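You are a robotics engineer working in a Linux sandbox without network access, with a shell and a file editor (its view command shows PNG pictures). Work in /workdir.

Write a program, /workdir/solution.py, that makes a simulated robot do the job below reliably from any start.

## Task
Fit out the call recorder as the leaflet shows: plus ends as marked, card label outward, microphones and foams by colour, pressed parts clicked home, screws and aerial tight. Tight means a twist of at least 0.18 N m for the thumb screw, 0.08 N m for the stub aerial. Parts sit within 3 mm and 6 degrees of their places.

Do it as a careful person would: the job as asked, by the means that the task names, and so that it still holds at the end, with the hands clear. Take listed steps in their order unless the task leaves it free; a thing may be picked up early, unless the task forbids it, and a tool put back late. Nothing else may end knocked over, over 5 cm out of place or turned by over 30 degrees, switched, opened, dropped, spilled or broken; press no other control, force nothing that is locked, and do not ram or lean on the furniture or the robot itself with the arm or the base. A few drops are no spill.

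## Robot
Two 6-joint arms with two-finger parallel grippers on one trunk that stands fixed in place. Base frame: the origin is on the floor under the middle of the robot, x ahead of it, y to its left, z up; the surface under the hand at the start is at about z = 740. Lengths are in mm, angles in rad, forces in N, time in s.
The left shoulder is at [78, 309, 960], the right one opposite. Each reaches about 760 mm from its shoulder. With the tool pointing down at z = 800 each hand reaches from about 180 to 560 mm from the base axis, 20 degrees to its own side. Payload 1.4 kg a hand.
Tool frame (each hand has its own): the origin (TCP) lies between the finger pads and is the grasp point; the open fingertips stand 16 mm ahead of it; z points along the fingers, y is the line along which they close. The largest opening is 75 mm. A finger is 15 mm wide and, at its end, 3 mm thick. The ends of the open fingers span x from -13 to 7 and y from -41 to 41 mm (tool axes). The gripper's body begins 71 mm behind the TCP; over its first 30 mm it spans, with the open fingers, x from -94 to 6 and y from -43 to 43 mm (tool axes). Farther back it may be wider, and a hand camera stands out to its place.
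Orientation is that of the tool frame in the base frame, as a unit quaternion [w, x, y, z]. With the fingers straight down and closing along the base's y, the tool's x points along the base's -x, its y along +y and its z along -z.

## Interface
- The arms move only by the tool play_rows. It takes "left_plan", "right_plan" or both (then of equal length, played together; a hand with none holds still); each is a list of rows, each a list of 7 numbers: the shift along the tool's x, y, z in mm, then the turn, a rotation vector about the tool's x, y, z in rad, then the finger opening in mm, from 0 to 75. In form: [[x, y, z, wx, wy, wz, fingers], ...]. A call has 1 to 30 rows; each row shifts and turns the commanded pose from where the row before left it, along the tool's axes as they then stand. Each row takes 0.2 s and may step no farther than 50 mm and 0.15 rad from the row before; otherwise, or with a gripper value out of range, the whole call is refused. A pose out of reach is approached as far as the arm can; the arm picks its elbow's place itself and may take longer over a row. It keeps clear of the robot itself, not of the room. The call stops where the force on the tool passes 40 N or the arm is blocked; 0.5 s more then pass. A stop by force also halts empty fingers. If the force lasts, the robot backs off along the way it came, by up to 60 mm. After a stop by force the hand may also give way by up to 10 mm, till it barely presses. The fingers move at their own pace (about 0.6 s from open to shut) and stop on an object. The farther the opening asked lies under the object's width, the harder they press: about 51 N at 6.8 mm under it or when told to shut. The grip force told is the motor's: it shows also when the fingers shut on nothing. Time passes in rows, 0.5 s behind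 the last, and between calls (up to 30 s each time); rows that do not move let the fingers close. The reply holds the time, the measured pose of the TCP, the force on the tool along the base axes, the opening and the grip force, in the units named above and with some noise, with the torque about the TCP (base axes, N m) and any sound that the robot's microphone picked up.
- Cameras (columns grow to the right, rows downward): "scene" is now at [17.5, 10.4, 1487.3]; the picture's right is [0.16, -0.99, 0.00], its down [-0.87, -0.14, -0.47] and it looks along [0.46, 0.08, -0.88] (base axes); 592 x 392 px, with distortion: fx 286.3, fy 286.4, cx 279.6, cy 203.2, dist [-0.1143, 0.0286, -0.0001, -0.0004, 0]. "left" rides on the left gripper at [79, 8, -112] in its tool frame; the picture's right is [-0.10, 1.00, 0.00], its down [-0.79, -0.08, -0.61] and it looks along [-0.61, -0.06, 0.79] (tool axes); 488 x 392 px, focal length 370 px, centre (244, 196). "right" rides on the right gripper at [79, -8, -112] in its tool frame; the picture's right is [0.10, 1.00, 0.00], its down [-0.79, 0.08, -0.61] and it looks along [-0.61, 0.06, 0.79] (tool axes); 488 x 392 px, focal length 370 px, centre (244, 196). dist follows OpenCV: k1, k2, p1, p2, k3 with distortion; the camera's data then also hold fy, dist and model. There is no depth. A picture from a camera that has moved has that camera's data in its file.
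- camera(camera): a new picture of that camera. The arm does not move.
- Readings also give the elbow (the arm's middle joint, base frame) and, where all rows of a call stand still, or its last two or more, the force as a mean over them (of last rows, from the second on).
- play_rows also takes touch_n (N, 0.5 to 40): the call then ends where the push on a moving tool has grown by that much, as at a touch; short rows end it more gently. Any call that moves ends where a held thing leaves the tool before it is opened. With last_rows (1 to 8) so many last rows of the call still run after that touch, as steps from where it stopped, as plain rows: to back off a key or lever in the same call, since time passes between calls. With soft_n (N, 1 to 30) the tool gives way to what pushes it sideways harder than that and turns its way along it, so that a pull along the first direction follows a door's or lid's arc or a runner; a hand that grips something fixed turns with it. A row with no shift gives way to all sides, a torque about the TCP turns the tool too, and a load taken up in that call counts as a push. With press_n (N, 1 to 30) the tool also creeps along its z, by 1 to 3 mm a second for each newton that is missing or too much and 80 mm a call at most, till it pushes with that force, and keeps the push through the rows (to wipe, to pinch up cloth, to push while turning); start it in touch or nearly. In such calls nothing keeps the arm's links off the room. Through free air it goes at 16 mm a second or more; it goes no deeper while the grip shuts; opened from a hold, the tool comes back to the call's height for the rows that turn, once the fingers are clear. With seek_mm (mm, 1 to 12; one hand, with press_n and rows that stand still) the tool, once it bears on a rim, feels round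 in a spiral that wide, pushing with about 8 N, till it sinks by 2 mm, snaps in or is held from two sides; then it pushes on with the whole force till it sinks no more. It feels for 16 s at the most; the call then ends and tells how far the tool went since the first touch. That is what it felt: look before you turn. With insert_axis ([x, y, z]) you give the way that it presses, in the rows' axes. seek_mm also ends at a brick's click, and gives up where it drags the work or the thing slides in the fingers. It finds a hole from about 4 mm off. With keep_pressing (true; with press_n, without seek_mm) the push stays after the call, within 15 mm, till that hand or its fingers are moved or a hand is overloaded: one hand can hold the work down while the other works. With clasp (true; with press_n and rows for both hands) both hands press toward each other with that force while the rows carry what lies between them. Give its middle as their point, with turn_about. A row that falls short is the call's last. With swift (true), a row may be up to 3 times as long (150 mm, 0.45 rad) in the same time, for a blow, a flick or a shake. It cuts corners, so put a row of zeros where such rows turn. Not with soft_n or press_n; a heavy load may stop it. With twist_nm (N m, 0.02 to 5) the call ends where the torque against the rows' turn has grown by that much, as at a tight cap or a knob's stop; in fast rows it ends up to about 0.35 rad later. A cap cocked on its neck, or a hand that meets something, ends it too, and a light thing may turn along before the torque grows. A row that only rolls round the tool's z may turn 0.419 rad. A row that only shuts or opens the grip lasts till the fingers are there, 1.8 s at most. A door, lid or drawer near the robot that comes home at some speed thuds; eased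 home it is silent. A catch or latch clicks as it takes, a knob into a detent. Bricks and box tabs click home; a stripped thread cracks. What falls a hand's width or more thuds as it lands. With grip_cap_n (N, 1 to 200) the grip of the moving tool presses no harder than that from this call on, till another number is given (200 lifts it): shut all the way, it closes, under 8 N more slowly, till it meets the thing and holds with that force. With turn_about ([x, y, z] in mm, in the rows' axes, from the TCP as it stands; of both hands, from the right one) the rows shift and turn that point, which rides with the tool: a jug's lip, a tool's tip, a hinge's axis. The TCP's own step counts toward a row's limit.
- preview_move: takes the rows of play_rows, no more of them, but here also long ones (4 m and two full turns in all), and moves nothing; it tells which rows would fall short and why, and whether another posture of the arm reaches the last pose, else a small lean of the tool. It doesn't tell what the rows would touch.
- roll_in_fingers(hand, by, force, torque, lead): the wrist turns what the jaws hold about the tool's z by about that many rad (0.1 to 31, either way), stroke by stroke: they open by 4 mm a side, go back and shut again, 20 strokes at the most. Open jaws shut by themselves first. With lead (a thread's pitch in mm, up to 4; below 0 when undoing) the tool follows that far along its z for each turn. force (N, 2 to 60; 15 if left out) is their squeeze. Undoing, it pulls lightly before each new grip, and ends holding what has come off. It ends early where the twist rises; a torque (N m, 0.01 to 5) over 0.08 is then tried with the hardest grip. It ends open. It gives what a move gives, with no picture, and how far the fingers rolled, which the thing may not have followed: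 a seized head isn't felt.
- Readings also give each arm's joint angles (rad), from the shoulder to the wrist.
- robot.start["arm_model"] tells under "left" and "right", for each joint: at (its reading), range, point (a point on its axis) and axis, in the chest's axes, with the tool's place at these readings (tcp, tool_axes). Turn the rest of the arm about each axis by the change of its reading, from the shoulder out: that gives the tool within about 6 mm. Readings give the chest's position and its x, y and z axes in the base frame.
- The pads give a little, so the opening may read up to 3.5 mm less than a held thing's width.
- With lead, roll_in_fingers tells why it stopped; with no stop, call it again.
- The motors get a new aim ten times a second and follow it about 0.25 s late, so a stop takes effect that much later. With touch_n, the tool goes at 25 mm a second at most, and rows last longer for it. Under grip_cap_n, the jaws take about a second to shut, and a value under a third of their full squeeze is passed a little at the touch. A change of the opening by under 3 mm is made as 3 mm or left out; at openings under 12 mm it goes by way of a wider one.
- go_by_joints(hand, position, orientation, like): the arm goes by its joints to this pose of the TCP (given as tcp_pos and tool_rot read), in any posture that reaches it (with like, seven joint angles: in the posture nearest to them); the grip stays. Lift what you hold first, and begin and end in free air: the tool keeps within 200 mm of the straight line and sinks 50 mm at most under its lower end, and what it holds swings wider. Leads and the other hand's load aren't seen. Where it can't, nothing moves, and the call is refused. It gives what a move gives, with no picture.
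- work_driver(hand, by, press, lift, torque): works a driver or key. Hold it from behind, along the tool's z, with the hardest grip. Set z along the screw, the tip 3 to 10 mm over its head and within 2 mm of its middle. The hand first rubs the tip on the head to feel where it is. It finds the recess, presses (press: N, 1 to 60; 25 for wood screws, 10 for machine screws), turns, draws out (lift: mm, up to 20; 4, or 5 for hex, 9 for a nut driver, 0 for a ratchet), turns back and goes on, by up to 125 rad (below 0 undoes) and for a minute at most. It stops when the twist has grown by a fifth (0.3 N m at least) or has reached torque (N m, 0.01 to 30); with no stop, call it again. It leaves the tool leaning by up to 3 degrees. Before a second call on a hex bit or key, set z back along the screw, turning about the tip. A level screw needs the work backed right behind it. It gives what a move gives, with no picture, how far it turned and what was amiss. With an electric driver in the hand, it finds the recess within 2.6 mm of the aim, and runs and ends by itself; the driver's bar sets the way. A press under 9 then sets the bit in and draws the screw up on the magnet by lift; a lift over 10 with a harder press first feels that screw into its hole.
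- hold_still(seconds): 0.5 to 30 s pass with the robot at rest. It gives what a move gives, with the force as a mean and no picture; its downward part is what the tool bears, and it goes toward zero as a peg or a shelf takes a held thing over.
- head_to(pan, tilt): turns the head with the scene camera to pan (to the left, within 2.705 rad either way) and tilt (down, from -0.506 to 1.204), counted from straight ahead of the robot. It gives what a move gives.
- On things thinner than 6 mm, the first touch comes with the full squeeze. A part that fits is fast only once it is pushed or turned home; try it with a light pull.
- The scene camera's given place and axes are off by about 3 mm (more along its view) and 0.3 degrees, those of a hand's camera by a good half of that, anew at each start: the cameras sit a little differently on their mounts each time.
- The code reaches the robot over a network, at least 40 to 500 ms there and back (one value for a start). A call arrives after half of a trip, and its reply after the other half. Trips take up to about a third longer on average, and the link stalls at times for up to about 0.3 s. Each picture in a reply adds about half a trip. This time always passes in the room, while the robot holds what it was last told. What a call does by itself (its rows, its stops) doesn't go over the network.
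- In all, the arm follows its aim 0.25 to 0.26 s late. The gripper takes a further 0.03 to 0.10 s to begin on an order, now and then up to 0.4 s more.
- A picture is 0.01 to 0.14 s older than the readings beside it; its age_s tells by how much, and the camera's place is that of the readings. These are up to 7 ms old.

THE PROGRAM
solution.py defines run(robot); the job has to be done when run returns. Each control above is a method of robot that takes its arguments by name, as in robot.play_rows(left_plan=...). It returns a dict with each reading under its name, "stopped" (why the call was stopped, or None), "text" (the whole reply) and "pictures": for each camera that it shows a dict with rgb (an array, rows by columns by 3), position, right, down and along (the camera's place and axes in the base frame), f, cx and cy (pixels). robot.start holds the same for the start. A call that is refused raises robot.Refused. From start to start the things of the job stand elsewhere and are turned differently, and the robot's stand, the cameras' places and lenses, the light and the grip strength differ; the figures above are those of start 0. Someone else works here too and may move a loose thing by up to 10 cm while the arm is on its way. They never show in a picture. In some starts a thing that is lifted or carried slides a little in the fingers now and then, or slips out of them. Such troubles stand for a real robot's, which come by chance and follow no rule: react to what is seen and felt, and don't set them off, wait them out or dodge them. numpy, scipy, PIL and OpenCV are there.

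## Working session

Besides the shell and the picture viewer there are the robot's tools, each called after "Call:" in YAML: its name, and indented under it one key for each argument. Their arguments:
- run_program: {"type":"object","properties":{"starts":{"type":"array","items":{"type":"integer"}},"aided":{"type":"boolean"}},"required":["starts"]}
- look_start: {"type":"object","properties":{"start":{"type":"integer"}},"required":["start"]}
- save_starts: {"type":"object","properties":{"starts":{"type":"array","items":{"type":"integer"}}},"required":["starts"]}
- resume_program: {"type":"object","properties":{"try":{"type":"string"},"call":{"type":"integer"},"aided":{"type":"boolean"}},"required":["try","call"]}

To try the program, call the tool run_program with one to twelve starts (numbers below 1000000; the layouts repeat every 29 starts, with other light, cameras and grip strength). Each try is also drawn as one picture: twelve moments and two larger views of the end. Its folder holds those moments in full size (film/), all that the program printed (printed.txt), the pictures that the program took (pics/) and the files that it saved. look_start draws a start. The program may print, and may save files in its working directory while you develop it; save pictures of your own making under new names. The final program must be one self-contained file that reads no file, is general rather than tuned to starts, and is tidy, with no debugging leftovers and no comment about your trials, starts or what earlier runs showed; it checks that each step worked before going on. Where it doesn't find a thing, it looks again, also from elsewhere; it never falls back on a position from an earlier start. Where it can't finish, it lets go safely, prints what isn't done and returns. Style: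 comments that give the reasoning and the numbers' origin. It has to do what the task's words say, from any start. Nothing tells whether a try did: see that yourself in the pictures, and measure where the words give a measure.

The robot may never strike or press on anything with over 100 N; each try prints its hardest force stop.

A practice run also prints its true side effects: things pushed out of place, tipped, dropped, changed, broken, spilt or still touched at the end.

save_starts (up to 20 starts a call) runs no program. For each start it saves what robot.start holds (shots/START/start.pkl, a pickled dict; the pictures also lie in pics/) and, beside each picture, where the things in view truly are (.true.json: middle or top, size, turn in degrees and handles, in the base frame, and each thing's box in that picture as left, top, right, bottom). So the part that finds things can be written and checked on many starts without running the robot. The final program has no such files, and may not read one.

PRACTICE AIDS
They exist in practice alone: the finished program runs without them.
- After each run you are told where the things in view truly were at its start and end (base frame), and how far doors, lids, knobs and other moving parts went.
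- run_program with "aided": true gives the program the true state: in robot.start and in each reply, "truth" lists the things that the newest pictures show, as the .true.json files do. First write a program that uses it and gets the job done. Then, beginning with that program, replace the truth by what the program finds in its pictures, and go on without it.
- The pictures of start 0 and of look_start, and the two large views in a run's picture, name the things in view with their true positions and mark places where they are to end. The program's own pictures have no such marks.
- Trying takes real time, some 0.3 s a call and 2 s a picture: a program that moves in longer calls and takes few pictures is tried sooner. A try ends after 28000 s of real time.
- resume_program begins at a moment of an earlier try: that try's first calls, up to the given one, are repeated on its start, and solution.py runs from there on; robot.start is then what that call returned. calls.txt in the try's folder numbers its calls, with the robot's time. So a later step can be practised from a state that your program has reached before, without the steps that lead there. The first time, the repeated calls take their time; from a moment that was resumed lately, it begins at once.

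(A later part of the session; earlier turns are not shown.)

```bash
cd /workdir/dev; cat p7_hands.py; cat hx.py
```

```text
from p6_plan import *

# ---------------------------------------------------------------- handling
GRASP = np.array([0, 0, 12.0])      # the point between the pads that is aimed


class Trouble(Exception):
    """A step did not come off; the robot looks again and tries anew."""


class Hands:
    """Looking for things, taking them and putting them down."""

    def __init__(self, robot):
        self.robot = robot
        self.world = World(robot)
        self.planner = Planner(self.world)
        self.glances = []       # (point, direction) of the looks taken so far
        self.grips = {}         # the grip in which each arm last took something
        for arm in self.world.arms:
            arm.resync()

    # ------------------------------------------------------------ moving
    def park(self, arm):
        """Out to the side, where the head's camera sees past the arm; a full hand stays over the table."""
        place = (330, 480 * arm.side, 900) if self.world.held(arm) else (130, 560 * arm.side, 1010)
        q = angles(inv(arm.stand) @ shift(place) @ turn(arm.side * np.arctan2(abs(place[1]) - 300, place[0] - 60) * Z) @ DOWN)
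        if np.abs(arm.q - q)[:3].max() > 0.1:
            self.travel(arm, q, rest=0)

    def go(self, arm, path, rest=2):
        if path is None:
            raise Trouble("there is no way for the arm")
        if not arm.follow(path, rest):
            raise Trouble(arm.reply["stopped"])

    def travel(self, arm, goal, rest=2):
        """Goes through free air. One arm works at a time."""
        if goal is None:
            raise Trouble("it is out of reach")
        self.go(arm, self.planner.route(arm, goal, 25.0) or self.planner.route(arm, goal, 10.0), rest)
        if rest > 1 and np.abs(arm.q - goal).max() > 0.05:
            log("astray", arm.q - goal)
            if not self.world.held(arm):
                arm.resync()
            self.go(arm, [goal], rest)

    def glide(self, arm, T, step=10.0, rest=2):
        self.go(arm, arm.line(T, step), rest)

    def hover(self, stance, body):
        """Brings the open hand over a stance and makes sure that the body is still there."""
        arm = stance.arm
        self.park(self.world.other(arm))
        arm.grip = 75
        self.travel(arm, arm.solve(stance.raised(HOVER), 0.03))
        self.look(arm, body)
        if not body.sure:
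            raise Trouble(f"the {body.name} is not where it was")

    def rise(self, arm, height=HOVER):
        """Draws the hand straight up, as far as the arm can."""
        stance = Stance(arm, None, arm.pose, 0, 0)
        self.go(arm, arm.line(stance.raised(height), 7) or arm.line(stance.raised(height / 2), 7)
                or [arm.q - (0, height / 450, 0, 0, 0, 0)], 0)

    def recover(self):
        """After any trouble: notes what has fallen, and raises the hands clear."""
        for arm in self.world.arms:
            arm.take(self.robot.hold_still(seconds=0.5))
            body = self.world.held(arm)
            if body and not (self.look(arm, body)[0] if body.kind in FOAMS.values() else self.gripping(arm, self.grips[arm])):
                self.world.lose(body)
                body = None
            arm.load = Z * (body.kind.weight if body else 0)
            if not body and arm.grip < arm.width:
                arm.set_grip(min(arm.width + 10, 75), grip_cap_n=200)
            if arm.pose[2, 3] < TABLE + 130:
                self.rise(arm)

    # ----------------------------------------------------------- looking
    def survey(self):
        """Searches the whole table with the head's camera for the things that are missing."""
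        world = self.world
        for arm in world.arms:
            self.park(arm)
        self.robot.head_to(pan=0.0, tilt=HEAD_TILT)
        view = world.look(world.head)
        for body in world.known([world.leaflet]):
            if body.kind.big:
                world.sight(view, body, enough=0.4)
        world.search(view, [b for b in world.things if not b.known and b is not world.card])
        log("survey", view)
        if world.card.unseen is None and world.board.known:
            # The card is too small for this camera, but its holder is at one end of the board.
            clues = Clues(view, world.items(), 1)
            maps, near = clues.maps(CARD), np.c_[square(5) * 3, np.zeros(25)]
            world.board.local = max((world.board.pose @ turn(a * Z) for a in FLIPS), key=lambda T: clues.weigh(
                CARD, maps, T, apply(T @ HOLDER, CARD.middle) + near)[0].max())
            world.card.put(world.board.pose @ HOLDER, np.r_[1, 1, 0.5, 0.02, 0.02, 0.02], world.board)
        for body in world.things:
            if body.unseen is None:
                body.unseen = np.ones(len(world.spots), bool)

    def inspect(self, point):
        """Looks at a point from 340 mm with a hand's camera, from a new side each time."""
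        world, options = self.world, []
        for arm in [a for a in world.arms if world.held(a)] or world.arms:
            ray = arm.mount[:3, :3] @ unit((0, -0.18, 1))       # the fingers hide the picture's lower half
            radial = turn(np.arctan2(*(point - arm.foot[:3, 3])[1::-1]) * Z)
            obstacles, hand = self.planner.obstacles(), self.planner.riders(arm)
            for tilt in (-0.35, 0, 0.3, 0.6):
                for spin in (0, -0.9, 0.9, -1.7, 1.7):
                    R = radial @ turn(-tilt * Y) @ turn(spin * Z) @ DOWN
                    way = apply(R, ray)
                    q = arm.solve(shift(point - apply(R, arm.mount[:3, 3]) - 340 * way) @ R, 0.15)
                    if q is not None and obstacles.clearance(arm.balls(q, hand), far=41) > 40:
                        stale = sum(max(0.7 - norm(way - w), 0) for p, w in self.glances if norm(p - point) < 60)
                        options.append((2 * way[2] + 2 * stale + 0.15 * norm(q - arm.q), len(options), arm, q, way))
        if not options:
            raise Trouble("there is no place to look from")
        _, _, arm, q, way = min(options)
        self.glances.append((point, way))
        self.park(world.other(arm))
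        if not world.held(arm):
            arm.grip = 75
        self.travel(arm, q)
        view = world.look(arm)
        world.review(view)
        log("inspect", arm.name, point, "doubt:", [b.name for b in world.things if not b.sure], view)

    def locate(self):
        """Makes sure of all things: first where each is thought to be, then where
        it was last, then by the head's camera, and at last all over the table."""
        world, looks, surveys = self.world, {}, 0
        while True:
            doubtful = [b for b in world.things if not b.sure and b is not world.leaflet]
            body = next((b for b in doubtful if b.known), None) or next((b for b in doubtful if b.unseen.any()), None)
            if body is None:
                return
            looks[body] = looks.get(body, 0) + 1
            if body.known and looks[body] % 4 == 0:
                world.lose(body)
            elif body.known or (looks[body] == 1 and norm(body.centre) > 100):
                self.inspect(np.r_[body.centre[:2], np.clip(body.centre[2], TABLE, TABLE + 50)])
            elif surveys < 2:
                surveys += 1
                self.survey()
            else:
                left = np.flatnonzero(body.unseen)
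                k = left[np.linalg.norm(world.spots[left] - body.centre, axis=1).argmin()]
                body.unseen[k] = False
                self.inspect(world.spots[k])

    def look(self, arm, *bodies, slid=4.0):
        """Takes a picture, and measures the large things and `bodies` in it. A body that
        should show well and doesn't is in doubt. Returns which of them were found."""
        world = self.world
        view = world.look(arm)
        shares, found = world.shares(view), {}
        for body in world.known([world.leaflet]):
            if body in bodies:
                found[body] = world.sight(view, body, slid if shares[body] > 0.1 and not body.fitted else 0)
                body.sure &= bool(found[body] or body.fitted or body.parent is arm or shares[body] < 0.3)
            elif body.kind.big and shares[body] > 0.05:
                world.sight(view, body, enough=0.45)
        log("look", arm.name, [(b.name, round(found.get(b, -1), 2), round(shares.get(b, -1), 2)) for b in bodies], view)
        return [bool(found.get(b)) for b in bodies]

    # ------------------------------------------------------------ taking
    def follow_up(self, body, stance):
        """The stance like this one, now that the body's pose is known better."""
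        swivels = (0, -0.25, 0.25, -0.5, 0.5) if stance.swivel else (0,)
        stances = self.planner.stances(stance.arm, body, body.pose, stance.grip, self.planner.obstacles([body]),
                                       swivels=swivels, strict=False)
        if not stances:
            raise Trouble("there is no room for the hand")
        return min(stances, key=lambda s: s.cost + 4 * norm(gap(s.tool, stance.tool)[3:]))

    def approach(self, body, stance):
        """Brings the open fingers round a body, looking twice on the way."""
        arm = stance.arm
        self.planner.tried[body, arm, stance.grip] += 1
        self.hover(stance, body)
        stance = self.follow_up(body, stance)
        arm.grip = stance.opening
        if norm(gap(arm.pose, stance.raised(HOVER)) * (1, 1, 1, 60, 60, 60)) > 12:
            self.travel(arm, arm.solve(stance.raised(HOVER), 0.03), rest=1)
        self.glide(arm, stance.raised(25))
        self.look(arm, body)
        body.sure = True
        stance = self.follow_up(body, stance)
        self.glide(arm, stance.raised(14), 5)
        arm.trim(GRASP, stance.raised(14), (1.8, 3, 0.04, 0.04), 4)
        self.glide(arm, stance.raised(1), 4)
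        miss = arm.trim(GRASP, stance.tool, (1.5, 1.5, 0.04, 0.04), 6)
        log("at grip", gap(stance.tool, arm.pose))
        if miss > 2.5:
            raise Trouble(f"the fingers did not get round the {body.name}")
        return stance

    def gripping(self, arm, grip):
        """The pads give by up to 3.5 mm."""
        return max(grip.width - 5, 0.4) < arm.width < grip.width + 3 and arm.reply[arm.name + "_grip_force"] > 5

    def take(self, body, stance):
        stance = self.approach(body, stance)
        arm, soft = stance.arm, body.kind in FOAMS.values()
        # A foam is only dented a little, so that its bore stays open.
        arm.set_grip(stance.grip.width - self.dent if soft else 0, grip_cap_n=200)
        log("shut", arm.width, arm.reply[arm.name + "_grip_force"])
        if not soft and not self.gripping(arm, stance.grip):
            body.sure = False
            raise Trouble(f"the fingers shut to {arm.width:.1f} mm on the {body.name}")
        local = inv(arm.pose) @ body.pose
        if not body.kind.big:
            # The pads have turned and centred it between them.
            due = inv(stance.grip.pose)
            axis = due[:3, 2] if abs(due[1, 2]) > 0.9 else local[:3, 2] * (1, 0, 1)
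            pivot = apply(stance.grip.pose, (-1, 0, 9)) * Z
            local = frame(due[:3, 0], axis, apply(local, pivot) * (1, 0, 1)) @ shift(-pivot)
        body.put(arm.pose @ local, self.world.freedom(body, True) * (1.5, 10, 1, 3, 0.6, 1.5), arm)
        self.grips[arm] = stance.grip
        return stance

    dent = 4

    def lift(self, stance):
        arm = stance.arm
        body = self.world.held(arm)
        arm.load, arm.load_at = Z * body.kind.weight, apply(body.local, body.kind.middle)
        self.glide(arm, stance.raised(HOVER), 6, 1)
        log("lifted", gap(stance.raised(HOVER), arm.pose))

    def placing(self, arm, goals):
        """The best stance to put the held body at one of the goals, as it now lies in the hand."""
        body = self.world.held(arm)
        grip, obstacles = Grip(inv(body.local), self.grips[arm].width), self.planner.obstacles([body])
        stances = [s for goal in goals for s in self.planner.stances(arm, body, goal, grip, obstacles, True, strict=False)]
        return min(stances, key=lambda s: s.cost, default=None)

    def relax(self, arm):
        """Takes the lead for a load or a push off the joints, so that the hand doesn't jump when it opens."""
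        arm.load = np.zeros(3)
        arm.step([], np.zeros(0))

    def let_go(self, arm, opening, parent=None):
        """Opens, draws back and looks how the body has come to rest."""
        body = self.world.held(arm)
        self.relax(arm)
        pose = body.pose
        arm.set_grip(opening)
        body.put(pose, np.zeros(6), parent)
        self.world.belief.loosen(body.slot, self.world.freedom(body) * 2 + (0, 0, 1.5, 0.01, 0.01, 0))
        self.draw_back(arm, body)

    def draw_back(self, arm, body):
        self.rise(arm)
        arm.grip = 75
        arm.play([arm.aim] * 3)
        body.sure = self.look(arm, *[b for b in (body.parent, body) if b])[-1]

    def set_down(self, arm, goal):
        """Puts the held body on the table."""
        body, stance = self.world.held(arm), self.placing(arm, [goal])
        if stance is None:
            raise Trouble(f"the {body.name} can't be put there")
        there = stance.tool @ body.local
        self.travel(arm, arm.solve(stance.raised(HOVER), 0.03))
        self.look(arm, body)
        stance.tool = there @ inv(body.local)
        self.glide(arm, stance.raised(10), 8, 1)
        self.glide(arm, stance.raised(-1), 3)
        log("down", gap(stance.tool, arm.pose), arm.reply[arm.name + "_force"])
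        high = apply(body.pose, body.kind.mesh.points)[:, 2].min() - apply(there, body.kind.mesh.points)[:, 2].min()
        if high > 1:
            arm.dip(apply(body.local, body.kind.middle), high + 1)
        self.let_go(arm, stance.opening)

    def drag(self, body):
        """Draws a body that no grip can take over the table, with the shut fingertips."""
        plan = self.planner.rake(body)
        if plan:
            self.hover(plan[0], body)
            plan = self.planner.rake(body)
        if plan is None:
            raise Trouble(f"the {body.name} is out of reach")
        stance, way = plan
        arm, before = stance.arm, body.centre
        log("drag", body.name, arm.name, stance.cost, way, stance.tool[:3, 2], stance.tool[:3, 0], apply(stance.tool, FINGERTIP) - before, truth_line(body))
        self.park(self.world.other(arm))
        arm.grip = 0
        self.travel(arm, arm.solve(stance.raised(HOVER)))
        self.glide(arm, stance.raised(8), 8)
        arm.trim(FINGERTIP, stance.raised(8), (2, 3, 0.05, 0.05), 4)
        self.glide(arm, stance.tool, 4, 0)
        # The soft wrist needs a lead both for the push and for the pull, which is about half of push and weight.
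        push = min(2 + 2 * body.kind.weight, 8)
        path, arm.load_at = arm.line(shift(way) @ stance.tool, 4), FINGERTIP
        for arm.load, part in ((-Z * push / 2, [arm.q]), (-Z * push, [arm.q]), (unit(way) * (push + body.kind.weight) / 2 - Z * push, path)):
            self.go(arm, part, 1)
            log(" dragging", apply(arm.pose, FINGERTIP) - before, arm.reply[arm.name + "_force"])
        self.relax(arm)
        body.put(shift(way * 0.7) @ body.pose, self.world.freedom(body) * norm(way) / 4)
        self.draw_back(arm, body)
        log("dragged", body.sure, body.centre - before, truth_line(body))
        body.sure = False       # it may have rolled on, or stayed behind
"""dev harness: logging, overlays, recording, state for resuming"""
import pickle,sys,os,time,traceback,io
import p8_job,p2_models,p6_plan
from p8_job import *
from tw import draw,truth_of,NAMES
np.set_printoptions(precision=2,suppress=True,linewidth=220)
class Rec:
    def __init__(s,robot): s.r=robot;s.start=robot.start;s.Refused=robot.Refused;s.n=0;s.t=robot.start.get('t',0);s.truth=robot.start.get('truth');s.last=''
    def __getattr__(s,name):
        def f(**k):
            s.n+=1;s.last=name;out=getattr(s.r,name)(**k);s.t=out.get('t',s.t)
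            if out.get('truth'): s.truth=out['truth']
            for line in out.get('text','').split('\n'):
                if any(w in line.lower() for w in('sound','heard','click','thud','stopped','crack')) and 'stopped: None' not in line: log('   >>',line[:200])
            return out
        return f
G={}
def log(*a):
    R=G['R'];a=list(a)
    for k,x in enumerate(a):
        if isinstance(x,View):
            os.makedirs('ov',exist_ok=True);name=f'ov/{R.n:04d}.jpg';a[k]=name
            cv2.imwrite(name,draw(G['w'],x,2)[:,:,::-1],[cv2.IMWRITE_JPEG_QUALITY,80])
            w=G['w'];pickle.dump(dict(raw=cv2.imencode('.png',np.clip(x.raw,0,255).astype(np.uint8))[1],gain=w.gains[x.carrier],f=x.f,centre=x.centre,pose=x.pose,cam=x.carrier.name,widths=[m.width for m in w.arms],mounts=[m.mount for m in w.arms],things={b.name:b.pose for b in w.known()},truth=R.truth),open(name[:-3]+'pkl','wb'))
        elif isinstance(x,(float,np.floating)): a[k]=round(float(x),2)
    print(f'[{R.n} {R.t:.0f}]',*a,file=G['f'],flush=True)
KINDS=[CASE,LID,LEAFLET,CARD,BLOCK,BOARD,CELL,DRIER,SCREW,AERIAL,*MICROPHONES.values(),*FOAMS.values()]
class P(pickle.Pickler):
    def persistent_id(s,o):
        if isinstance(o,Rec): return 'R'
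        if isinstance(o,Kind): return KINDS.index(o)
class U(pickle.Unpickler):
    def persistent_load(s,i): return G['R'] if i=='R' else KINDS[i]
def dump(job):
    os.makedirs('state',exist_ok=True)
    P(open(f"state/{G['R'].n:04d}.pkl",'wb')).dump(job)
def patch():
    for m in list(sys.modules.values()):
        if getattr(m,'__name__','').startswith('p') and getattr(m,'__file__','') and '/workdir/dev' in m.__file__ and hasattr(m,'log'):
            m.log=log;m.errs=errs;m.truth_line=truth_line;m.print=lambda *a:log('!!',*a)
    if not hasattr(Job,'_advance'):
        Job._advance=Job.advance;Job.advance=lambda s,p:(dump(s),log('advance',p.name),s._advance(p))[2]
def attach(robot,cls,state=None):
    R=G['R']=Rec(robot);G['f']=open('log.txt','w');patch()
    h=U(open(state,'rb')).load() if state else cls(R)
    G['w']=h.world;return h
def load(state):
    G['R']=Rec.__new__(Rec);G['R'].__dict__.update(n=0,t=0,truth=None);h=U(open(state,'rb')).load();G['w']=h.world;return h
def errs(w,bodies=None):
    T=G['R'].truth or []
    return ' '.join(f"{b.name}:{(b.centre-t['centre']).round(1)}" for b in bodies or w.known() for t in [truth_of(b,T)] if t)
def truth_line(b):
    t=truth_of(b,G['R'].truth or [])
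    return t and f"{t['centre']} yaw {t['yaw']} tilt {t['tilt']}"
def summary(h):
    print('t',round(G['R'].t),'calls',G['R'].n,'undone',[p.name for p in h.places if p.part is None])
```

```bash
cd /workdir/dev; cat p8_job.py
```

```text
from p7_hands import *

# --------------------------------------------------------------------- job
SQUEEZE = 25.0      # N. At this grip the pads slip on a screw's head at about 0.4 N m, so no thread is stripped.


class Place:
    """Where a part goes on its host. It first meets the host `entry` mm over that place,
    finds its way in from `capture` mm aside, and then rests `loose` mm over it till it
    is pushed (with `push` N at most) or turned (to `torque` N m)."""

    def __init__(self, name, parts, host, local, entry, capture, loose, push=0.0, clicks=False, torque=0.0):
        self.name, self.parts, self.host, self.local = name, parts, host, local
        self.entry, self.capture, self.loose = entry, capture, loose
        self.push, self.clicks, self.torque = push, clicks, torque
        self.kind, self.part = parts[0].kind, None      # part: the one that is fitted here
        self.lead = self.kind.middle if self.kind is CELL else np.zeros(3)      # the point that is aimed
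        self.misses = 0         # how often the held part has not gone in
        self.felt = 0           # how well the hand has felt it go home; 2 is enough

    @property
    def pose(self):
        return self.host.pose @ self.local

    def goals(self):
        """Both ends of the drier are alike."""
        flips = (0, np.pi) if self.kind is DRIER else (0,)
        return [self.pose @ about(self.kind.middle, np.r_[0, 0, 0, a, 0, 0]) for a in flips]

    def miss(self, part):
        """How far a part is from here sideways and upward, and by what angle."""
        way = part.centre - apply(self.pose, self.kind.middle)
        if self.kind.turns:
            return norm(way[:2]), way[2], norm(gap(self.pose, part.pose)[3:])
        return norm(way[:2]), way[2], min(np.arccos(np.clip(goal[:3, 2] @ part.pose[:3, 2], -1, 1)) for goal in self.goals())

    def holds(self, part):
        """Whether a part rests in the mouth of this place."""
        aside, high, angle = self.miss(part)
        if self.kind.big:
            return aside < 2.5 and high < self.loose + 2 and angle < 0.04
        return aside < 3 + 20 * angle and -4 < high < self.loose + 4 and angle < 0.25


class Job(Hands):
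    """Fits out the recorder."""

    def __init__(self, robot):
        super().__init__(robot)
        w = self.world
        # In the leaflet's order. A push fit takes 25 N at most.
        self.places = [Place("cell", w.cells, w.case, shift(*xy, 22) @ turn(HALF * Y) @ shift(-CELL.middle), 18, 2, 8, 32, True)
                       for xy in CRADLES]
        self.places += [Place("card", [w.card], w.case, shift(*SLOT, FLOOR), 14, 0.8, 1.5, 32, True),
                        Place("drier", [w.drier], w.case, shift(*RING, FLOOR), 9, 1.2, 0, 8),
                        Place("lid", [w.lid], w.case, shift(0, BOSSES[0][1], RIM - 6), 6, 1.2, 0, 12)]
        self.places += [Place("thumb screw", w.screws, w.lid, shift(x, 0, 0), 23, 1.6, 5.7, torque=0.18) for x, _ in BOSSES]
        self.places += [Place("aerial", [w.aerial], w.case, shift(*STUD, DECK), 9, 1.4, 3, torque=0.08)]
        self.places += [Place(c + " microphone", [w.microphones[c]], w.case, shift(*xy, DECK - 12), 12, 1.8, 2, 32, True)
                        for c, xy in SOCKETS.items()]
        self.places += [Place(c + " foam", [w.foams[c]], w.case, shift(*xy, 60), 33, 1.8, 24, 24) for c, xy in SOCKETS.items()]

    # ---------------------------------------------------------- planning
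    def puts(self, part, goals, keys):
        """Of the (arm, grip) in `keys`, those that can put a part at a goal, with their costs."""
        obstacles, out = self.planner.obstacles([part]), {}
        for arm, grip in keys:
            costs = [s.cost for goal in goals for s in self.planner.stances(arm, part, goal, grip, obstacles, placing=True)]
            if costs:
                out[arm, grip] = min(costs)
        return out

    def direct(self, part, place, takes):
        """(cost, stance) of the best way to take a part and fit it in one go, or None."""
        puts = self.puts(part, place.goals(), [key for key in takes if key[1].fits])
        return min(((takes[key].cost + cost, takes[key]) for key, cost in puts.items()), key=lambda t: t[0], default=None)

    def stops(self, part, tilts, avoid=()):
        """Poses on the table, at these tilts, where a part may be laid down for a while; best first, with their costs."""
        world, kind = self.world, part.kind
        obstacles, reach = self.planner.obstacles([part], extra=avoid), min(kind.size, 60)
        spots = np.mgrid[280:580:40, -440:441:40, TABLE:TABLE + 1].reshape(3, -1).T
        room = obstacles.distances(np.c_[spots + 12 * Z, np.full(len(spots), reach)], far=60, table=False)
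        room = np.minimum(room, world.inside(spots) - reach - 40)       # round things may roll
        far = np.max([np.linalg.norm((spots - arm.foot[:3, 3])[:, :2], axis=1) for arm in world.arms], 0)
        cost = np.maximum(far - 480, 0) / 60 + 30 / np.maximum(room, 1)
        for k, tilt in itertools.product([k for k in np.argsort(cost) if room[k] > 12], tilts):
            lying = turn(tilt * Y) @ shift(-kind.middle)
            lying[2, 3] -= apply(lying, kind.mesh.points)[:, 2].min()
            for yaw in np.arange(8) * np.pi / 4 if tilt or kind.turns else [0]:
                pose = shift(spots[k]) @ turn(yaw * Z) @ lying
                balls = moved(pose, kind.balls)
                if not kind.big or min(obstacles.clearance(balls, table=False), world.inside(balls).min() - 20) > 15:
                    yield cost[k], pose

    def relay(self, part, takes, place=None, avoid=()):
        """Lays a part down elsewhere, if can be where it can then be taken straight to its place."""
        planner, obstacles = self.planner, self.planner.obstacles([part])
        ends = self.puts(part, place.goals(), [(a, g) for a in self.world.arms for g in GRIPS[part.kind] if g.fits]) if place else {}
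        starts, finals, options = sorted(takes, key=lambda key: takes[key].cost), sorted(ends, key=ends.get), []
        tilts = {part.kind.tilts[0], min(part.kind.tilts, key=lambda tilt: abs(np.cos(tilt) - part.pose[2, 2]))}
        for cost, pose in itertools.islice(self.stops(part, tilts, avoid), 300):
            puts = ((takes[a, g], s) for a, g in starts[:20] for s in planner.stances(a, part, pose, g, obstacles, placing=True))
            for take, put in itertools.islice(puts, 1):
                onward = (s.cost + ends[a, g] for a, g in finals for s in planner.stances(a, part, pose, g, obstacles)[:1])
                options.append((cost + take.cost + put.cost + min(itertools.islice(onward, 4), default=100 * bool(place)), take, pose))
            if sum(o[0] < 100 for o in options) > 12 or len(options) > 80:
                break
        if not options:
            return self.drag(part)
        _, stance, pose = min(options, key=lambda o: o[0])
        log("relay", part.name, stance.arm.name, round(_, 1), pose[:3, 3], pose[:3, 2])
        self.lift(self.take(part, stance))
        self.set_down(stance.arm, pose)

    def put_aside(self, arm):
        """Lays down whatever a hand holds: as it rests, or else aslant, so that it tips over the last bit."""
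        body = self.world.held(arm)
        for tilt in body.kind.tilts + ([-0.15, 0.15] if body.kind.big else [1.2, 1.9, 0.8, 2.3, 0.4, 2.7]):
            for _, pose in itertools.islice(self.stops(body, [tilt]), 300):
                if self.placing(arm, [pose]):
                    return self.set_down(arm, pose)
        raise Trouble(f"there is nowhere to put the {body.name}")

    def fetch(self, parts, place):
        """Takes one of these parts in a grip that will fit it, or brings one nearer to that."""
        takes = {p: self.planner.takes(p) for p in parts}
        plans = [(*plan, p) for p in parts for plan in [self.direct(p, place, takes[p])] if plan]
        if plans:
            cost, stance, part = min(plans, key=lambda plan: plan[0])
            log("=====", place.name, part.name, stance.arm.name, round(cost, 1), stance.tool[:3, 2], truth_line(part))
            place.misses = place.felt = 0
            return self.lift(self.take(part, stance))
        part = max(parts, key=lambda p: len(takes[p]))
        return self.relay(part, takes[part], place) if takes[part] else self.drag(part)

    # ------------------------------------------------------------ the case
    def awkwardness(self, pose):
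        """What speaks against working on the case at this pose: each place has to be
        in reach of an upright hand, best of the one on whose side its part lies."""
        world, cost = self.world, 0.0
        feet = np.array([arm.foot[:2, 3] for arm in world.arms])
        for place in self.places:
            if place.part is None:
                local = place.local if place.host is world.case else self.places[6].local @ place.local
                far = np.linalg.norm(apply(pose @ local, place.lead)[:2] - feet, axis=1)
                near = np.linalg.norm(np.mean([p.centre[:2] for p in place.parts], 0) - feet, axis=1).argmin()
                limit = 470 if place.torque else 490
                # The card can't be laid down, so the hand that takes it has to fit it.
                cost += max((far[near] - 20 if place.kind is CARD else far.min()) - limit, 0) / 3
                cost += np.clip(far[near] - limit, 0, 60) / 150
        return cost

    def place_case(self):
        """One step toward having the case within reach. Returns whether it is there."""
        world, planner, case = self.world, self.planner, self.world.case
        small = [b for b in world.known() if not b.kind.big and not b.rides(case) and b.parent is None]
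        large = planner.obstacles([case] + small + [b for b in world.known() if b.rides(case)])
        corners = np.array([(x, y, 0) for x in (-115, 115) for y in (-81, 81)])
        rim = np.array([(*(a + (b - a) * t)[:2], 8, 3) for a, b in zip(corners[[0, 1, 3, 2]], corners[[1, 3, 2, 0]])
                        for t in np.arange(0, 1, 0.1)])

        def outlook(pose):
            own = Obstacles([slab((-115, 115), (-81, 81), (0, 60))])
            blocking = [b for b in small if own.clearance(moved(inv(pose) @ b.pose, b.kind.balls), table=False) < 22]
            return self.awkwardness(pose), large.clearance(moved(pose, rim), far=70, table=False), blocking

        options = []
        for x, y, yaw in np.mgrid[310:480:20, -200:201:25, 0:6.28:np.pi / 12].reshape(3, -1).T:
            pose = shift(x, y, TABLE) @ turn(yaw * Z)
            if world.inside(apply(pose, corners)).min() > 25 and self.awkwardness(pose) < 5:
                cost, room, blocking = outlook(pose)
                if room > 14:
                    options.append((cost + 20 / room + 1.2 * len(blocking) + 1, len(options), pose, blocking))
        staying = self.awkwardness(case.pose)
        log("case: staying", staying, "best", [round(o[0], 1) for o in sorted(options)[:3]])
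        if not options or staying < min(options)[0] + 0.5:
            return True
        takes, best = planner.takes(case), None
        for cost, _, pose, blocking in sorted(options)[:150]:
            if best and cost > best[0] - 1.5:
                break
            obstacles = planner.obstacles([case] + blocking)
            for (arm, grip), take in sorted(takes.items(), key=lambda t: t[1].cost)[:12]:
                for put in planner.stances(arm, case, pose, grip, obstacles, placing=True)[:1]:
                    total = cost + 0.4 * (take.cost + put.cost)
                    if best is None or total < best[0]:
                        best = total, take, pose, blocking
        if best is None:
            self.drag(case)
            return False
        _, take, pose, blocking = best
        log("case to", pose[:2, 3], yaw_of(pose), take.arm.name, take.grip.width, take.tool[:3, 2], [b.name for b in blocking])
        if blocking:
            self.relay(blocking[0], planner.takes(blocking[0]), avoid=[(pose @ shift(0, 0, 25), np.array([125, 91, 25]), False)])
        else:
            self.lift(self.take(case, take))
            self.set_down(take.arm, pose)
        return False

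    # ------------------------------------------------------------- fitting
    def seat(self, arm, place):
        """Lowers the held part into the mouth of its place. Returns the stance."""
        world, part, stance = self.world, self.world.held(arm), self.placing(arm, place.goals())
        place.misses += 1
        if stance is None:
            place.misses += 3
            raise Trouble(f"the {part.name} lies badly in the hand")
        spin = inv(place.pose) @ stance.tool @ part.local       # how the part will be turned in its place
        lead, hosts = apply(inv(spin), place.lead), [world.case] + [place.host] * (place.host is not world.case)

        def tool(height, aside=(0, 0)):
            return shift(*aside, height) @ place.pose @ spin @ inv(part.local)

        def over():
            return apply(part.pose, lead) - apply(place.pose, place.lead)

        # The lid comes down a little away from the deck, whose top is 12 mm over the rim.
        shy, clear = (-3 * world.case.pose[:2, 1], 12) if part is world.lid else ((0, 0), place.entry)
        self.park(world.other(arm))
        self.travel(arm, arm.solve(tool(clear + 30, shy), 0.03))
        if not self.look(arm, *hosts, part)[-1] and part.kind in FOAMS.values() or not world.case.sure:
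            raise Trouble(f"the {part.name} or the case is not where it was")
        self.glide(arm, tool(clear + 14, shy), 8, 0)
        self.glide(arm, tool(clear + 6, shy), 3)
        self.look(arm, *hosts, part, slid=1.5)
        log("in hand", gap(inv(self.grips[arm].pose), part.local), errs(world, [*hosts, part]))
        tip, yaw = apply(part.local, lead), 0.005 if part.kind.big else 0.02 if part.kind.turns or part.kind is CELL else 0.2
        within = (max(0.35 * place.capture, 0.4), 1.8, 0.012 if part.kind.big else 0.03, yaw)
        inside = max(place.entry - 4.5, (place.entry + place.loose) / 2)

        # The pictures leave some doubt of where the mouth is. Each try goes for
        # the likeliest spot, and one that fails makes those round it unlikely.
        point = apply(part.pose, lead)
        A = (part.motion(point) - place.host.motion(point))[:2]
        doubt, spots = 2 * A @ world.belief.cov @ A.T + np.eye(2), square(31) * 6
        chance = np.exp(-0.5 * (spots @ np.linalg.inv(doubt) * spots).sum(1)) + 0.01
        near = np.linalg.norm(spots[:, None] - spots, axis=-1) < place.capture
        for _ in range(12):
            if part is world.lid and over()[2] > 11:
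                arm.trim(tip, tool(17, shy), (1.2, 2.5, *within[2:]), 4)
                self.glide(arm, tool(8.5, shy), 3)
            aside, drift = spots[(near @ chance).argmax()], arm.arc(tip)[0][:2]
            height = min(place.entry + 4.5, 9) if part is world.lid else place.entry + 4.5
            arm.trim(tip, tool(height, aside - drift * (height - place.entry)), within, drift=drift)
            aside = over()[:2] + drift * (over()[2] - place.entry)
            for _ in range(2):
                if over()[2] > inside:
                    arm.dip(tip, over()[2] - inside + 4.5)      # on a rim, that presses with some 3 N
            log("hop", aside, "->", over(), arm.reply[arm.name + "_force"], np.sqrt(np.diag(doubt)))
            if over()[2] < inside:
                break
            chance[np.linalg.norm(spots - aside, axis=1) < place.capture] *= 0.15
            arm.dip(tip, over()[2] - height)
        else:
            raise Trouble(f"the {part.name} did not find its way in")
        aside = (aside + over()[:2]) / 2
        self.glide(arm, tool(place.loose - 4, aside), 3)
        log("glided", over(), arm.reply[arm.name + "_force"])
        if over()[2] > place.loose + 2.5:
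            self.press(arm, tip, 6)
        if over()[2] > place.loose + 3.5:
            raise Trouble(f"the {part.name} stuck {over()[2]:.0f} mm over its place")
        return stance

    def press(self, arm, tip, most):
        """Pushes straight down at `tip`, harder and harder, till there is a click."""
        start, arm.load = arm.pose, np.zeros(3)
        for force in np.linspace(0, most, 1 + int(np.ceil(most / 6)))[1:]:
            q = arm.solve(shift(0, 0, (arm.pose - start)[2, 3]) @ start, 0.02)
            q = arm.q.copy() if q is None else q
            arm.bear(tip, q, force + np.array([-4, -2, -1, 0, 0]))
            log("bear", force, (arm.pose - start)[:3, 3], arm.reply[arm.name + "_force"], arm.reply["stopped"], self.peek(arm))
            if arm.reply["stopped"] or "snap" in arm.heard:
                break
        arm.bear(tip, arm.q.copy(), force * np.array([0.6, 0.3, 0, 0]))

    def peek(self, arm):  # DEV
        pass  # DEV

    def press_home(self, arm, place):
        """Presses the held part home. A click tells that it is; so do two full pushes, should the click go unheard."""
        self.press(arm, apply(self.world.held(arm).local, place.lead), place.push)
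        place.felt += 2 if "snap" in arm.heard else 1

    def tamp(self, part, place):
        """Pushes a foam down with the fingertips on its top; in a grip it would pinch the microphone."""
        grip, obstacles = Grip(shift(0, 0, part.kind.length) @ DOWN @ shift(-FINGERTIP), 0), self.planner.obstacles([part])
        stance = min((s for arm in self.world.arms for s in self.planner.stances(arm, part, part.pose, grip, obstacles)),
                     key=lambda s: s.cost, default=None)
        if stance is None:
            raise Trouble(f"the hand can't stand over the {part.name}")
        self.hover(stance, part)
        stance = self.follow_up(part, stance)
        arm, arm.grip, arm.heard = stance.arm, 8, ""
        self.glide(arm, stance.raised(7), 6)
        arm.trim(FINGERTIP, stance.raised(7), (1.2, 3, 0.03, 0.2), 5)
        self.glide(arm, stance.tool, 4, 0)
        self.press(arm, FINGERTIP, place.push)
        high = (arm.pose - stance.tool)[2, 3] + place.miss(part)[1]
        log("tamped", high)
        part.put(shift(0, 0, max(high, 0)) @ place.pose, (1, 1, 3, 0.03, 0.03, 0), place.host)
        self.draw_back(arm, part)

    def sweep(self, arm, part, pose, grip):
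        """The longest run of stances, 15 degrees apart, through which a hand can turn clockwise."""
        stances = sorted(self.planner.stances(arm, part, pose, grip, self.planner.obstacles([part])),
                         key=lambda s: -arm.solve(s.tool)[5])
        breaks = [k + 1 for k, (a, b) in enumerate(zip(stances, stances[1:])) if norm(gap(a.tool, b.tool)[3:]) > 0.3]
        return max(np.split(np.array(stances, object), breaks), key=len)

    def tighten(self, part, place):
        """Turns a screw or the aerial, stroke by stroke, till it is tight. Both have a pitch of 1 mm."""
        high = np.clip(place.miss(part)[1], 0, place.loose)
        part.put(shift(0, 0, high) @ place.pose, (0.7, 0.7, 1.5, 0.02, 0.02, 0), place.host)
        run = max((self.sweep(arm, part, part.pose, grip) for arm in self.world.arms
                   for grip in GRIPS[part.kind] if grip.pose[2, 2] < -0.99), key=len)
        if len(run) < 4:
            raise Trouble(f"there is no room to turn the {part.name}")
        arm, grip, opening = run[0].arm, run[0].grip, min(s.opening for s in run)
        first, axis = inv(place.pose) @ run[0].tool, inv(grip.pose)[:3, 3]
        self.approach(part, run[0])
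        span, squeeze = (len(run) - 1) * np.pi / 12, SQUEEZE
        log("strokes of", span, arm.name, opening, truth_line(part))
        for stroke in range(int(9 * 2 * np.pi / span)):
            sunk = min(stroke * span / (2 * np.pi), high)
            start = shift(0, 0, -sunk) @ place.pose @ first
            path = [arm.solve(start @ about(axis, np.r_[0, 0, 0, 0, 0, a]), 0.02) for a in np.arange(0, span, 0.115)]
            path = [q for q in path if q is not None]
            self.go(arm, [q for q in path[::-1] if q[5] > arm.q[5]] or path[:1], 1)
            arm.trim(GRASP, arm.frames(path[0])[-1], (1.2, 2, 0.03, 0.1), 4)
            arm.set_grip(0, grip_cap_n=squeeze)
            if not self.gripping(arm, grip):
                part.sure = False
                raise Trouble(f"the fingers shut to {arm.width:.1f} mm on the {part.name}")
            arm.load, arm.load_at = -3 * Z, GRASP       # a light push starts the thread
            self.go(arm, path, 0)
            # The wrist's friction reads as about 0.05 N m.
            twist = abs(arm.reply[arm.name + "_torque"][2]) - 0.05
            log(" stroke", stroke, round(twist, 2), gap(arm.frames(path[-1])[-1], arm.pose), arm.reply[arm.name + "_force"], arm.width, self.peek(arm))
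            self.relax(arm)
            arm.set_grip(opening, grip_cap_n=200)
            if twist > 1.4 * place.torque:
                place.felt, sunk = 2, min(sunk + span / (2 * np.pi), high)
                break
            if twist > 0.7 * place.torque:
                squeeze *= 1.25
        part.put(shift(0, 0, high - sunk) @ place.pose, (0.7, 0.7, 1.5, 0.02, 0.02, 0), place.host)
        self.draw_back(arm, part)

    def fit(self, arm, place):
        """Sets the held part into its place, and presses it home if the hand stands upright."""
        part, arm.heard = self.world.held(arm), ""
        stance = self.seat(arm, place)
        if place.push and part.kind not in FOAMS.values() and arm.pose[2, 2] < -0.95:
            self.press_home(arm, place)
        place.felt += 2 * ("snap" in arm.heard)
        self.let_go(arm, stance.opening, place.host)

    def finish(self, part, place):
        """Brings home a part that rests in the mouth of its place."""
        if place.torque:
            return self.tighten(part, place)
        if part.kind in FOAMS.values():
            return self.tamp(part, place)
        upright = [s for s in self.planner.takes(part).values() if s.tool[2, 2] < -0.95 and s.grip.fits]
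        if not upright:
            raise Trouble(f"the hand can't stand over the {part.name}")
        stance = self.take(part, min(upright, key=lambda s: s.cost + 30 * s.tool[2, 2]))
        stance.arm.heard = ""
        self.press_home(stance.arm, place)
        self.let_go(stance.arm, stance.opening, place.host)

    def check(self, part, place):
        """Counts a part as fitted if it both felt and looks so. Where only the
        pictures can tell, they must have shown it, and within narrower bounds."""
        aside, high, angle = place.miss(part)
        if place.clicks or place.torque:
            home = place.felt >= 2 and aside < 4 and abs(high) < 4 and angle < 0.2
        else:
            home = part.sure and aside < 3 and -4 < high < 2.5 and angle < (0.025 if part.kind.big else 0.11)
        log("check", part.name, home, place.felt, part.sure, np.array([aside, high, angle]), truth_line(part), truth_line(self.world.case))
        if home:
            part.put(part.pose if part.kind.big else place.pose, np.repeat([0.3, 0.002], 3), place.host)
            part.sure = part.fitted = True
            place.part = part

    def advance(self, place):
        """One step toward having a part fitted at this place. Returns whether it is."""
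        world = self.world
        self.locate()
        arm = next((a for a in world.arms if world.held(a)), None)
        parts = [p for p in place.parts if p.known and not p.fitted]
        if not (parts and world.case.known):
            raise Trouble(f"no {place.name} or no case is to be seen")
        part = world.held(arm) if arm else next((p for p in parts if place.holds(p)), None)
        if arm and (part not in parts or (place.misses > 2 and part is not world.card)):
            self.put_aside(arm)         # a new grip may do better, but a card can't be taken off the table
        elif arm:
            self.fit(arm, place)
            self.check(part, place)
        elif part:
            self.finish(part, place)
            self.check(part, place)
        elif self.awkwardness(world.case.pose) < 8 or self.place_case():
            self.fetch(parts, place)
        return place.part is not None

    def persist(self, step, tries):
        """Repeats a step till it tells that it is done."""
        troubled = False
        for _ in range(tries):
            try:
                if troubled:
                    self.recover()
                troubled = False
                if step():
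                    return True
            except (Trouble, self.robot.Refused) as trouble:
                print("Trying again:", trouble)
                troubled = True
        return False

    def tidy(self):
        """Empties both hands and takes them out of the way."""
        self.recover()
        for arm in self.world.arms:
            if self.world.held(arm):
                self.put_aside(arm)
            self.park(arm)
        return True

    def work(self):
        self.survey()
        self.persist(lambda: self.locate() or self.place_case(), 12)
        # Each step builds on those before it, so the work ends at one that can't be done.
        for place in self.places:
            if not self.persist(lambda: self.advance(place), 24):
                break
        self.persist(self.tidy, 4)
        undone = [place.name for place in self.places if place.part is None]
        print("Not fitted: " + ", ".join(undone) if undone else "The recorder is fitted out.")
```

Call:
run_program:
  starts: [30,43,45,55]
  aided: true

```text
start 30: the program crashed; ended at 451 s after 257 calls; force stops 0; side effects: none; picture: runs/018_start30/film.png
truly, at the start (base frame, mm): recorder case middle [422.0, 4.0, 764.0], turned -72.0 degrees; drier canister middle [492.0, 211.0, 764.0], turned 74.0 degrees; recorder lid middle [683.0, 143.0, 760.0], turned 98.0 degrees; recorder cell middle [349.0, 271.0, 753.0], turned 112.0 degrees; recorder cell middle [401.0, 369.0, 753.0], turned 142.0 degrees; recorder cell middle [472.0, 404.0, 758.0], turned 110.0 degrees; recorder cell middle [613.0, -18.0, 753.0], turned 174.0 degrees; memory card middle [484.0, 351.0, 765.0], turned -88.0 degrees; thumb screw middle [435.0, -328.0, 770.0], turned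 -65.0 degrees; thumb screw middle [460.0, -383.0, 770.0], turned -65.0 degrees; stub aerial middle [510.0, -343.0, 804.0], turned -65.0 degrees; red microphone middle [636.0, -117.0, 750.0], turned -36.0 degrees; yellow microphone middle [598.0, -176.0, 750.0], turned 13.0 degrees; red foam windshield middle [382.0, -220.0, 790.0], turned -65.0 degrees; yellow foam windshield middle [407.0, -275.0, 790.0], turned -65.0 degrees; drilled block middle [450.0, -288.0, 759.0], turned -65.0 degrees
truly, at the end (base frame, mm): recorder case middle [304.0, 1.0, 764.0], turned -91.0 degrees; drier canister middle [492.0, 211.0, 764.0], turned 74.0 degrees; recorder lid middle [683.0, 143.0, 760.0], turned 98.0 degrees; recorder cell middle [349.0, 271.0, 753.0], turned 112.0 degrees; recorder cell middle [401.0, 369.0, 753.0], turned 142.0 degrees; recorder cell middle [472.0, 404.0, 758.0], turned 110.0 degrees; recorder cell middle [613.0, -18.0, 753.0], turned 174.0 degrees; memory card middle [484.0, 351.0, 765.0], turned -88.0 degrees; thumb screw middle [435.0, -326.0, 770.0], turned -65.0 degrees; thumb screw middle [460.0, -380.0, 770.0], turned -65.0 degrees; stub aerial middle [510.0, -341.0, 804.0], turned -65.0 degrees; red microphone middle [365.0, 85.0, 801.0], turned -104.0 degrees; yellow microphone middle [363.0, -85.0, 801.0], turned -138.0 degrees; red foam windshield middle [383.0, -218.0, 790.0], turned -65.0 degrees; yellow foam windshield middle [407.0, -273.0, 790.0], turned -65.0 degrees; drilled block middle [450.0, -286.0, 759.0], turned -65.0 degrees
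Traceback (most recent call last):
  File "solution.py", line 13, in run
    h.persist(lambda: h.advance(place), 8)
    ~~~~~~~~~^^^^^^^^^^^^^^^^^^^^^^^^^^^^^
  File "/workdir/dev/p8_job.py", line 417, in persist
    if step():
       ~~~~^^
  File "solution.py", line 13, in <lambda>
    h.persist(lambda: h.advance(place), 8)
                      ~~~~~~~~~^^^^^^^
  File "/workdir/dev/hx.py", line 42, in <lambda>
    Job._advance=Job.advance;Job.advance=lambda s,p:(dump(s),log('advance',p.name),s._advance(p))[2]
                                                     ~~~~^^^
  File "/workdir/dev/hx.py", line 36, in dump
    P(open(f"state/{G['R'].n:04d}.pkl",'wb')).dump(job)
    ~~~~~~~~~~~~~~~~~~~~~~~~~~~~~~~~~~~~~~~~~~~~~~^^^^^
AttributeError: Can't get local object 'run.<locals>.peek'

start 43: the program crashed; ended at 622 s after 334 calls; force stops 0; side effects: none; picture: runs/018_start43/film.png
truly, at the start (base frame, mm): recorder case middle [629.0, -104.0, 764.0], turned -115.0 degrees; drier canister middle [536.0, 172.0, 764.0], turned -19.0 degrees; recorder lid middle [665.0, 196.0, 760.0], turned -104.0 degrees; recorder cell middle [352.0, -38.0, 753.0], turned 53.0 degrees; recorder cell middle [318.0, 176.0, 753.0], turned 5.0 degrees; recorder cell middle [404.0, -112.0, 753.0], turned -40.0 degrees; recorder cell middle [344.0, 225.0, 753.0], turned 170.0 degrees; memory card middle [439.0, 241.0, 765.0], turned -92.0 degrees; thumb screw middle [246.0, -327.0, 753.0], turned -125.0 degrees; thumb screw middle [387.0, -479.0, 752.0], turned 162.0 degrees; stub aerial middle [500.0, -455.0, 804.0], turned -84.0 degrees; red microphone middle [580.0, -296.0, 750.0], turned -121.0 degrees; yellow microphone middle [544.0, -411.0,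 750.0], turned 2.0 degrees; red foam windshield middle [418.0, -298.0, 790.0], turned -84.0 degrees; yellow foam windshield middle [424.0, -358.0, 790.0], turned -84.0 degrees; cell board middle [472.0, 162.0, 750.0], turned -92.0 degrees
truly, at the end (base frame, mm): recorder case middle [347.0, -59.0, 764.0], turned 179.0 degrees; drier canister middle [536.0, 172.0, 764.0], turned -19.0 degrees; recorder lid middle [665.0, 196.0, 760.0], turned -104.0 degrees; recorder cell middle [314.0, 87.0, 753.0], turned 45.0 degrees; recorder cell middle [318.0, 176.0, 753.0], turned 5.0 degrees; recorder cell middle [278.0, 120.0, 753.0], turned 135.0 degrees; recorder cell middle [344.0, 225.0, 753.0], turned 170.0 degrees; memory card middle [439.0, 241.0, 765.0], turned -92.0 degrees; thumb screw middle [246.0, -327.0, 753.0], turned -125.0 degrees; red microphone middle [431.0, -121.0, 801.0], turned 142.0 degrees; yellow microphone middle [261.0, -118.0, 801.0], turned -122.0 degrees; drilled block middle [461.0, -384.0, 759.0], turned -84.0 degrees; cell board middle [472.0, 162.0, 750.0], turned -92.0 degrees
Traceback (most recent call last):
  File "solution.py", line 13, in run
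    h.persist(lambda: h.advance(place), 8)
    ~~~~~~~~~^^^^^^^^^^^^^^^^^^^^^^^^^^^^^
  File "/workdir/dev/p8_job.py", line 417, in persist
    if step():
       ~~~~^^
  File "solution.py", line 13, in <lambda>
    h.persist(lambda: h.advance(place), 8)
                      ~~~~~~~~~^^^^^^^
  File "/workdir/dev/hx.py", line 42, in <lambda>
    Job._advance=Job.advance;Job.advance=lambda s,p:(dump(s),log('advance',p.name),s._advance(p))[2]
                                                     ~~~~^^^
  File "/workdir/dev/hx.py", line 36, in dump
    P(open(f"state/{G['R'].n:04d}.pkl",'wb')).dump(job)
    ~~~~~~~~~~~~~~~~~~~~~~~~~~~~~~~~~~~~~~~~~~~~~~^^^^^
AttributeError: Can't get local object 'run.<locals>.peek'

start 45: the program crashed; ended at 437 s after 204 calls; force stops 0; side effects: none; picture: runs/018_start45/film.png
truly, at the start (base frame, mm): recorder case middle [528.0, -6.0, 764.0], turned -89.0 degrees; drier canister middle [575.0, 297.0, 764.0], turned 158.0 degrees; recorder lid middle [723.0, 128.0, 760.0], turned 99.0 degrees; recorder cell middle [387.0, -57.0, 753.0], turned -79.0 degrees; recorder cell middle [406.0, 303.0, 753.0], turned -73.0 degrees; recorder cell middle [481.0, 451.0, 753.0], turned -169.0 degrees; recorder cell middle [679.0, 298.0, 753.0], turned -150.0 degrees; memory card middle [485.0, 371.0, 765.0], turned -92.0 degrees; thumb screw middle [470.0, -310.0, 770.0], turned -92.0 degrees; thumb screw middle [382.0, -355.0, 753.0], turned -178.0 degrees; stub aerial middle [530.0, -358.0, 804.0], turned -92.0 degrees; red microphone middle [615.0, -189.0, 750.0], turned -155.0 degrees; yellow microphone middle [532.0, -253.0, 790.0], turned -92.0 degrees; red foam windshield middle [471.0, -190.0, 790.0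], turned -92.0 degrees; yellow foam windshield middle [469.0, -250.0, 790.0], turned -92.0 degrees; cell board middle [517.0, 291.0, 750.0], turned -92.0 degrees
truly, at the end (base frame, mm): recorder case middle [351.0, 84.0, 764.0], turned 179.0 degrees; drier canister middle [575.0, 297.0, 764.0], turned 158.0 degrees; recorder lid middle [723.0, 128.0, 760.0], turned 99.0 degrees; recorder cell middle [406.0, 303.0, 753.0], turned -73.0 degrees; recorder cell middle [481.0, 451.0, 753.0], turned -169.0 degrees; recorder cell middle [679.0, 298.0, 753.0], turned -150.0 degrees; memory card middle [485.0, 371.0, 765.0], turned -92.0 degrees; yellow microphone middle [265.0, 24.0, 801.0], turned -95.0 degrees; cell board middle [517.0, 291.0, 750.0], turned -92.0 degrees; drilled block middle [501.0, -281.0, 759.0], turned -92.0 degrees
Traceback (most recent call last):
  File "solution.py", line 13, in run
    h.persist(lambda: h.advance(place), 8)
    ~~~~~~~~~^^^^^^^^^^^^^^^^^^^^^^^^^^^^^
  File "/workdir/dev/p8_job.py", line 417, in persist
    if step():
       ~~~~^^
  File "solution.py", line 13, in <lambda>
    h.persist(lambda: h.advance(place), 8)
                      ~~~~~~~~~^^^^^^^
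  File "/workdir/dev/hx.py", line 42, in <lambda>
    Job._advance=Job.advance;Job.advance=lambda s,p:(dump(s),log('advance',p.name),s._advance(p))[2]
                                                     ~~~~^^^
  File "/workdir/dev/hx.py", line 36, in dump
    P(open(f"state/{G['R'].n:04d}.pkl",'wb')).dump(job)
    ~~~~~~~~~~~~~~~~~~~~~~~~~~~~~~~~~~~~~~~~~~~~~~^^^^^
AttributeError: Can't get local object 'run.<locals>.peek'

start 55: the program crashed; ended at 410 s after 204 calls; force stops 0; side effects: none; picture: runs/018_start55/film.png
truly, at the start (base frame, mm): recorder case middle [420.0, -34.0, 764.0], turned -86.0 degrees; drier canister middle [299.0, 176.0, 755.0], turned 40.0 degrees; recorder lid middle [692.0, 275.0, 760.0], turned 89.0 degrees; recorder cell middle [555.0, -7.0, 753.0], turned -3.0 degrees; recorder cell middle [636.0, -81.0, 753.0], turned -173.0 degrees; recorder cell middle [574.0, 293.0, 762.0], turned -131.0 degrees; recorder cell middle [525.0, 411.0, 753.0], turned 21.0 degrees; memory card middle [480.0, 293.0, 765.0], turned -90.0 degrees; thumb screw middle [488.0, -351.0, 770.0], turned -90.0 degrees; thumb screw middle [268.0, -303.0, 753.0], turned 117.0 degrees; stub aerial middle [550.0, -396.0, 804.0], turned -90.0 degrees; red microphone middle [658.0, -211.0, 750.0], turned 118.0 degrees; yellow microphone middle [610.0, -294.0, 750.0], turned -152.0 degrees; red foam windshield middle [485.0, -231.0, 790.0], turned -90.0 degrees; yellow foam windshield middle [485.0, -291.0, 790.0], turned -90.0 degrees; drilled block middle [518.0, -321.0, 759.0], turned -90.0 degrees
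truly, at the end (base frame, mm): recorder case middle [303.0, -50.0, 764.0], turned -90.0 degrees; drier canister middle [299.0, 176.0, 755.0], turned 40.0 degrees; recorder lid middle [692.0, 275.0, 760.0], turned 89.0 degrees; recorder cell middle [555.0, -7.0, 753.0], turned -3.0 degrees; recorder cell middle [574.0, 293.0, 762.0], turned -131.0 degrees; recorder cell middle [525.0, 411.0, 753.0], turned 21.0 degrees; memory card middle [480.0, 293.0, 765.0], turned -90.0 degrees; thumb screw middle [488.0, -351.0, 770.0], turned -90.0 degrees; thumb screw middle [268.0, -303.0, 753.0], turned 117.0 degrees; red microphone middle [363.0, 35.0, 801.0], turned 80.0 degrees; yellow microphone middle [363.0, -135.0, 801.0], turned -103.0 degrees; red foam windshield middle [485.0, -231.0, 790.0], turned -90.0 degrees; yellow foam windshield middle [485.0, -291.0, 790.0], turned -90.0 degrees; drilled block middle [518.0, -321.0, 759.0], turned -90.0 degrees; cell board middle [515.0, 215.0, 750.0], turned -90.0 degrees
Traceback (most recent call last):
  File "solution.py", line 13, in run
    h.persist(lambda: h.advance(place), 8)
    ~~~~~~~~~^^^^^^^^^^^^^^^^^^^^^^^^^^^^^
  File "/workdir/dev/p8_job.py", line 417, in persist
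    if step():
       ~~~~^^
  File "solution.py", line 13, in <lambda>
    h.persist(lambda: h.advance(place), 8)
                      ~~~~~~~~~^^^^^^^
  File "/workdir/dev/hx.py", line 42, in <lambda>
    Job._advance=Job.advance;Job.advance=lambda s,p:(dump(s),log('advance',p.name),s._advance(p))[2]
                                                     ~~~~^^^
  File "/workdir/dev/hx.py", line 36, in dump
    P(open(f"state/{G['R'].n:04d}.pkl",'wb')).dump(job)
    ~~~~~~~~~~~~~~~~~~~~~~~~~~~~~~~~~~~~~~~~~~~~~~^^^^^
AttributeError: Can't get local object 'run.<locals>.peek'
```

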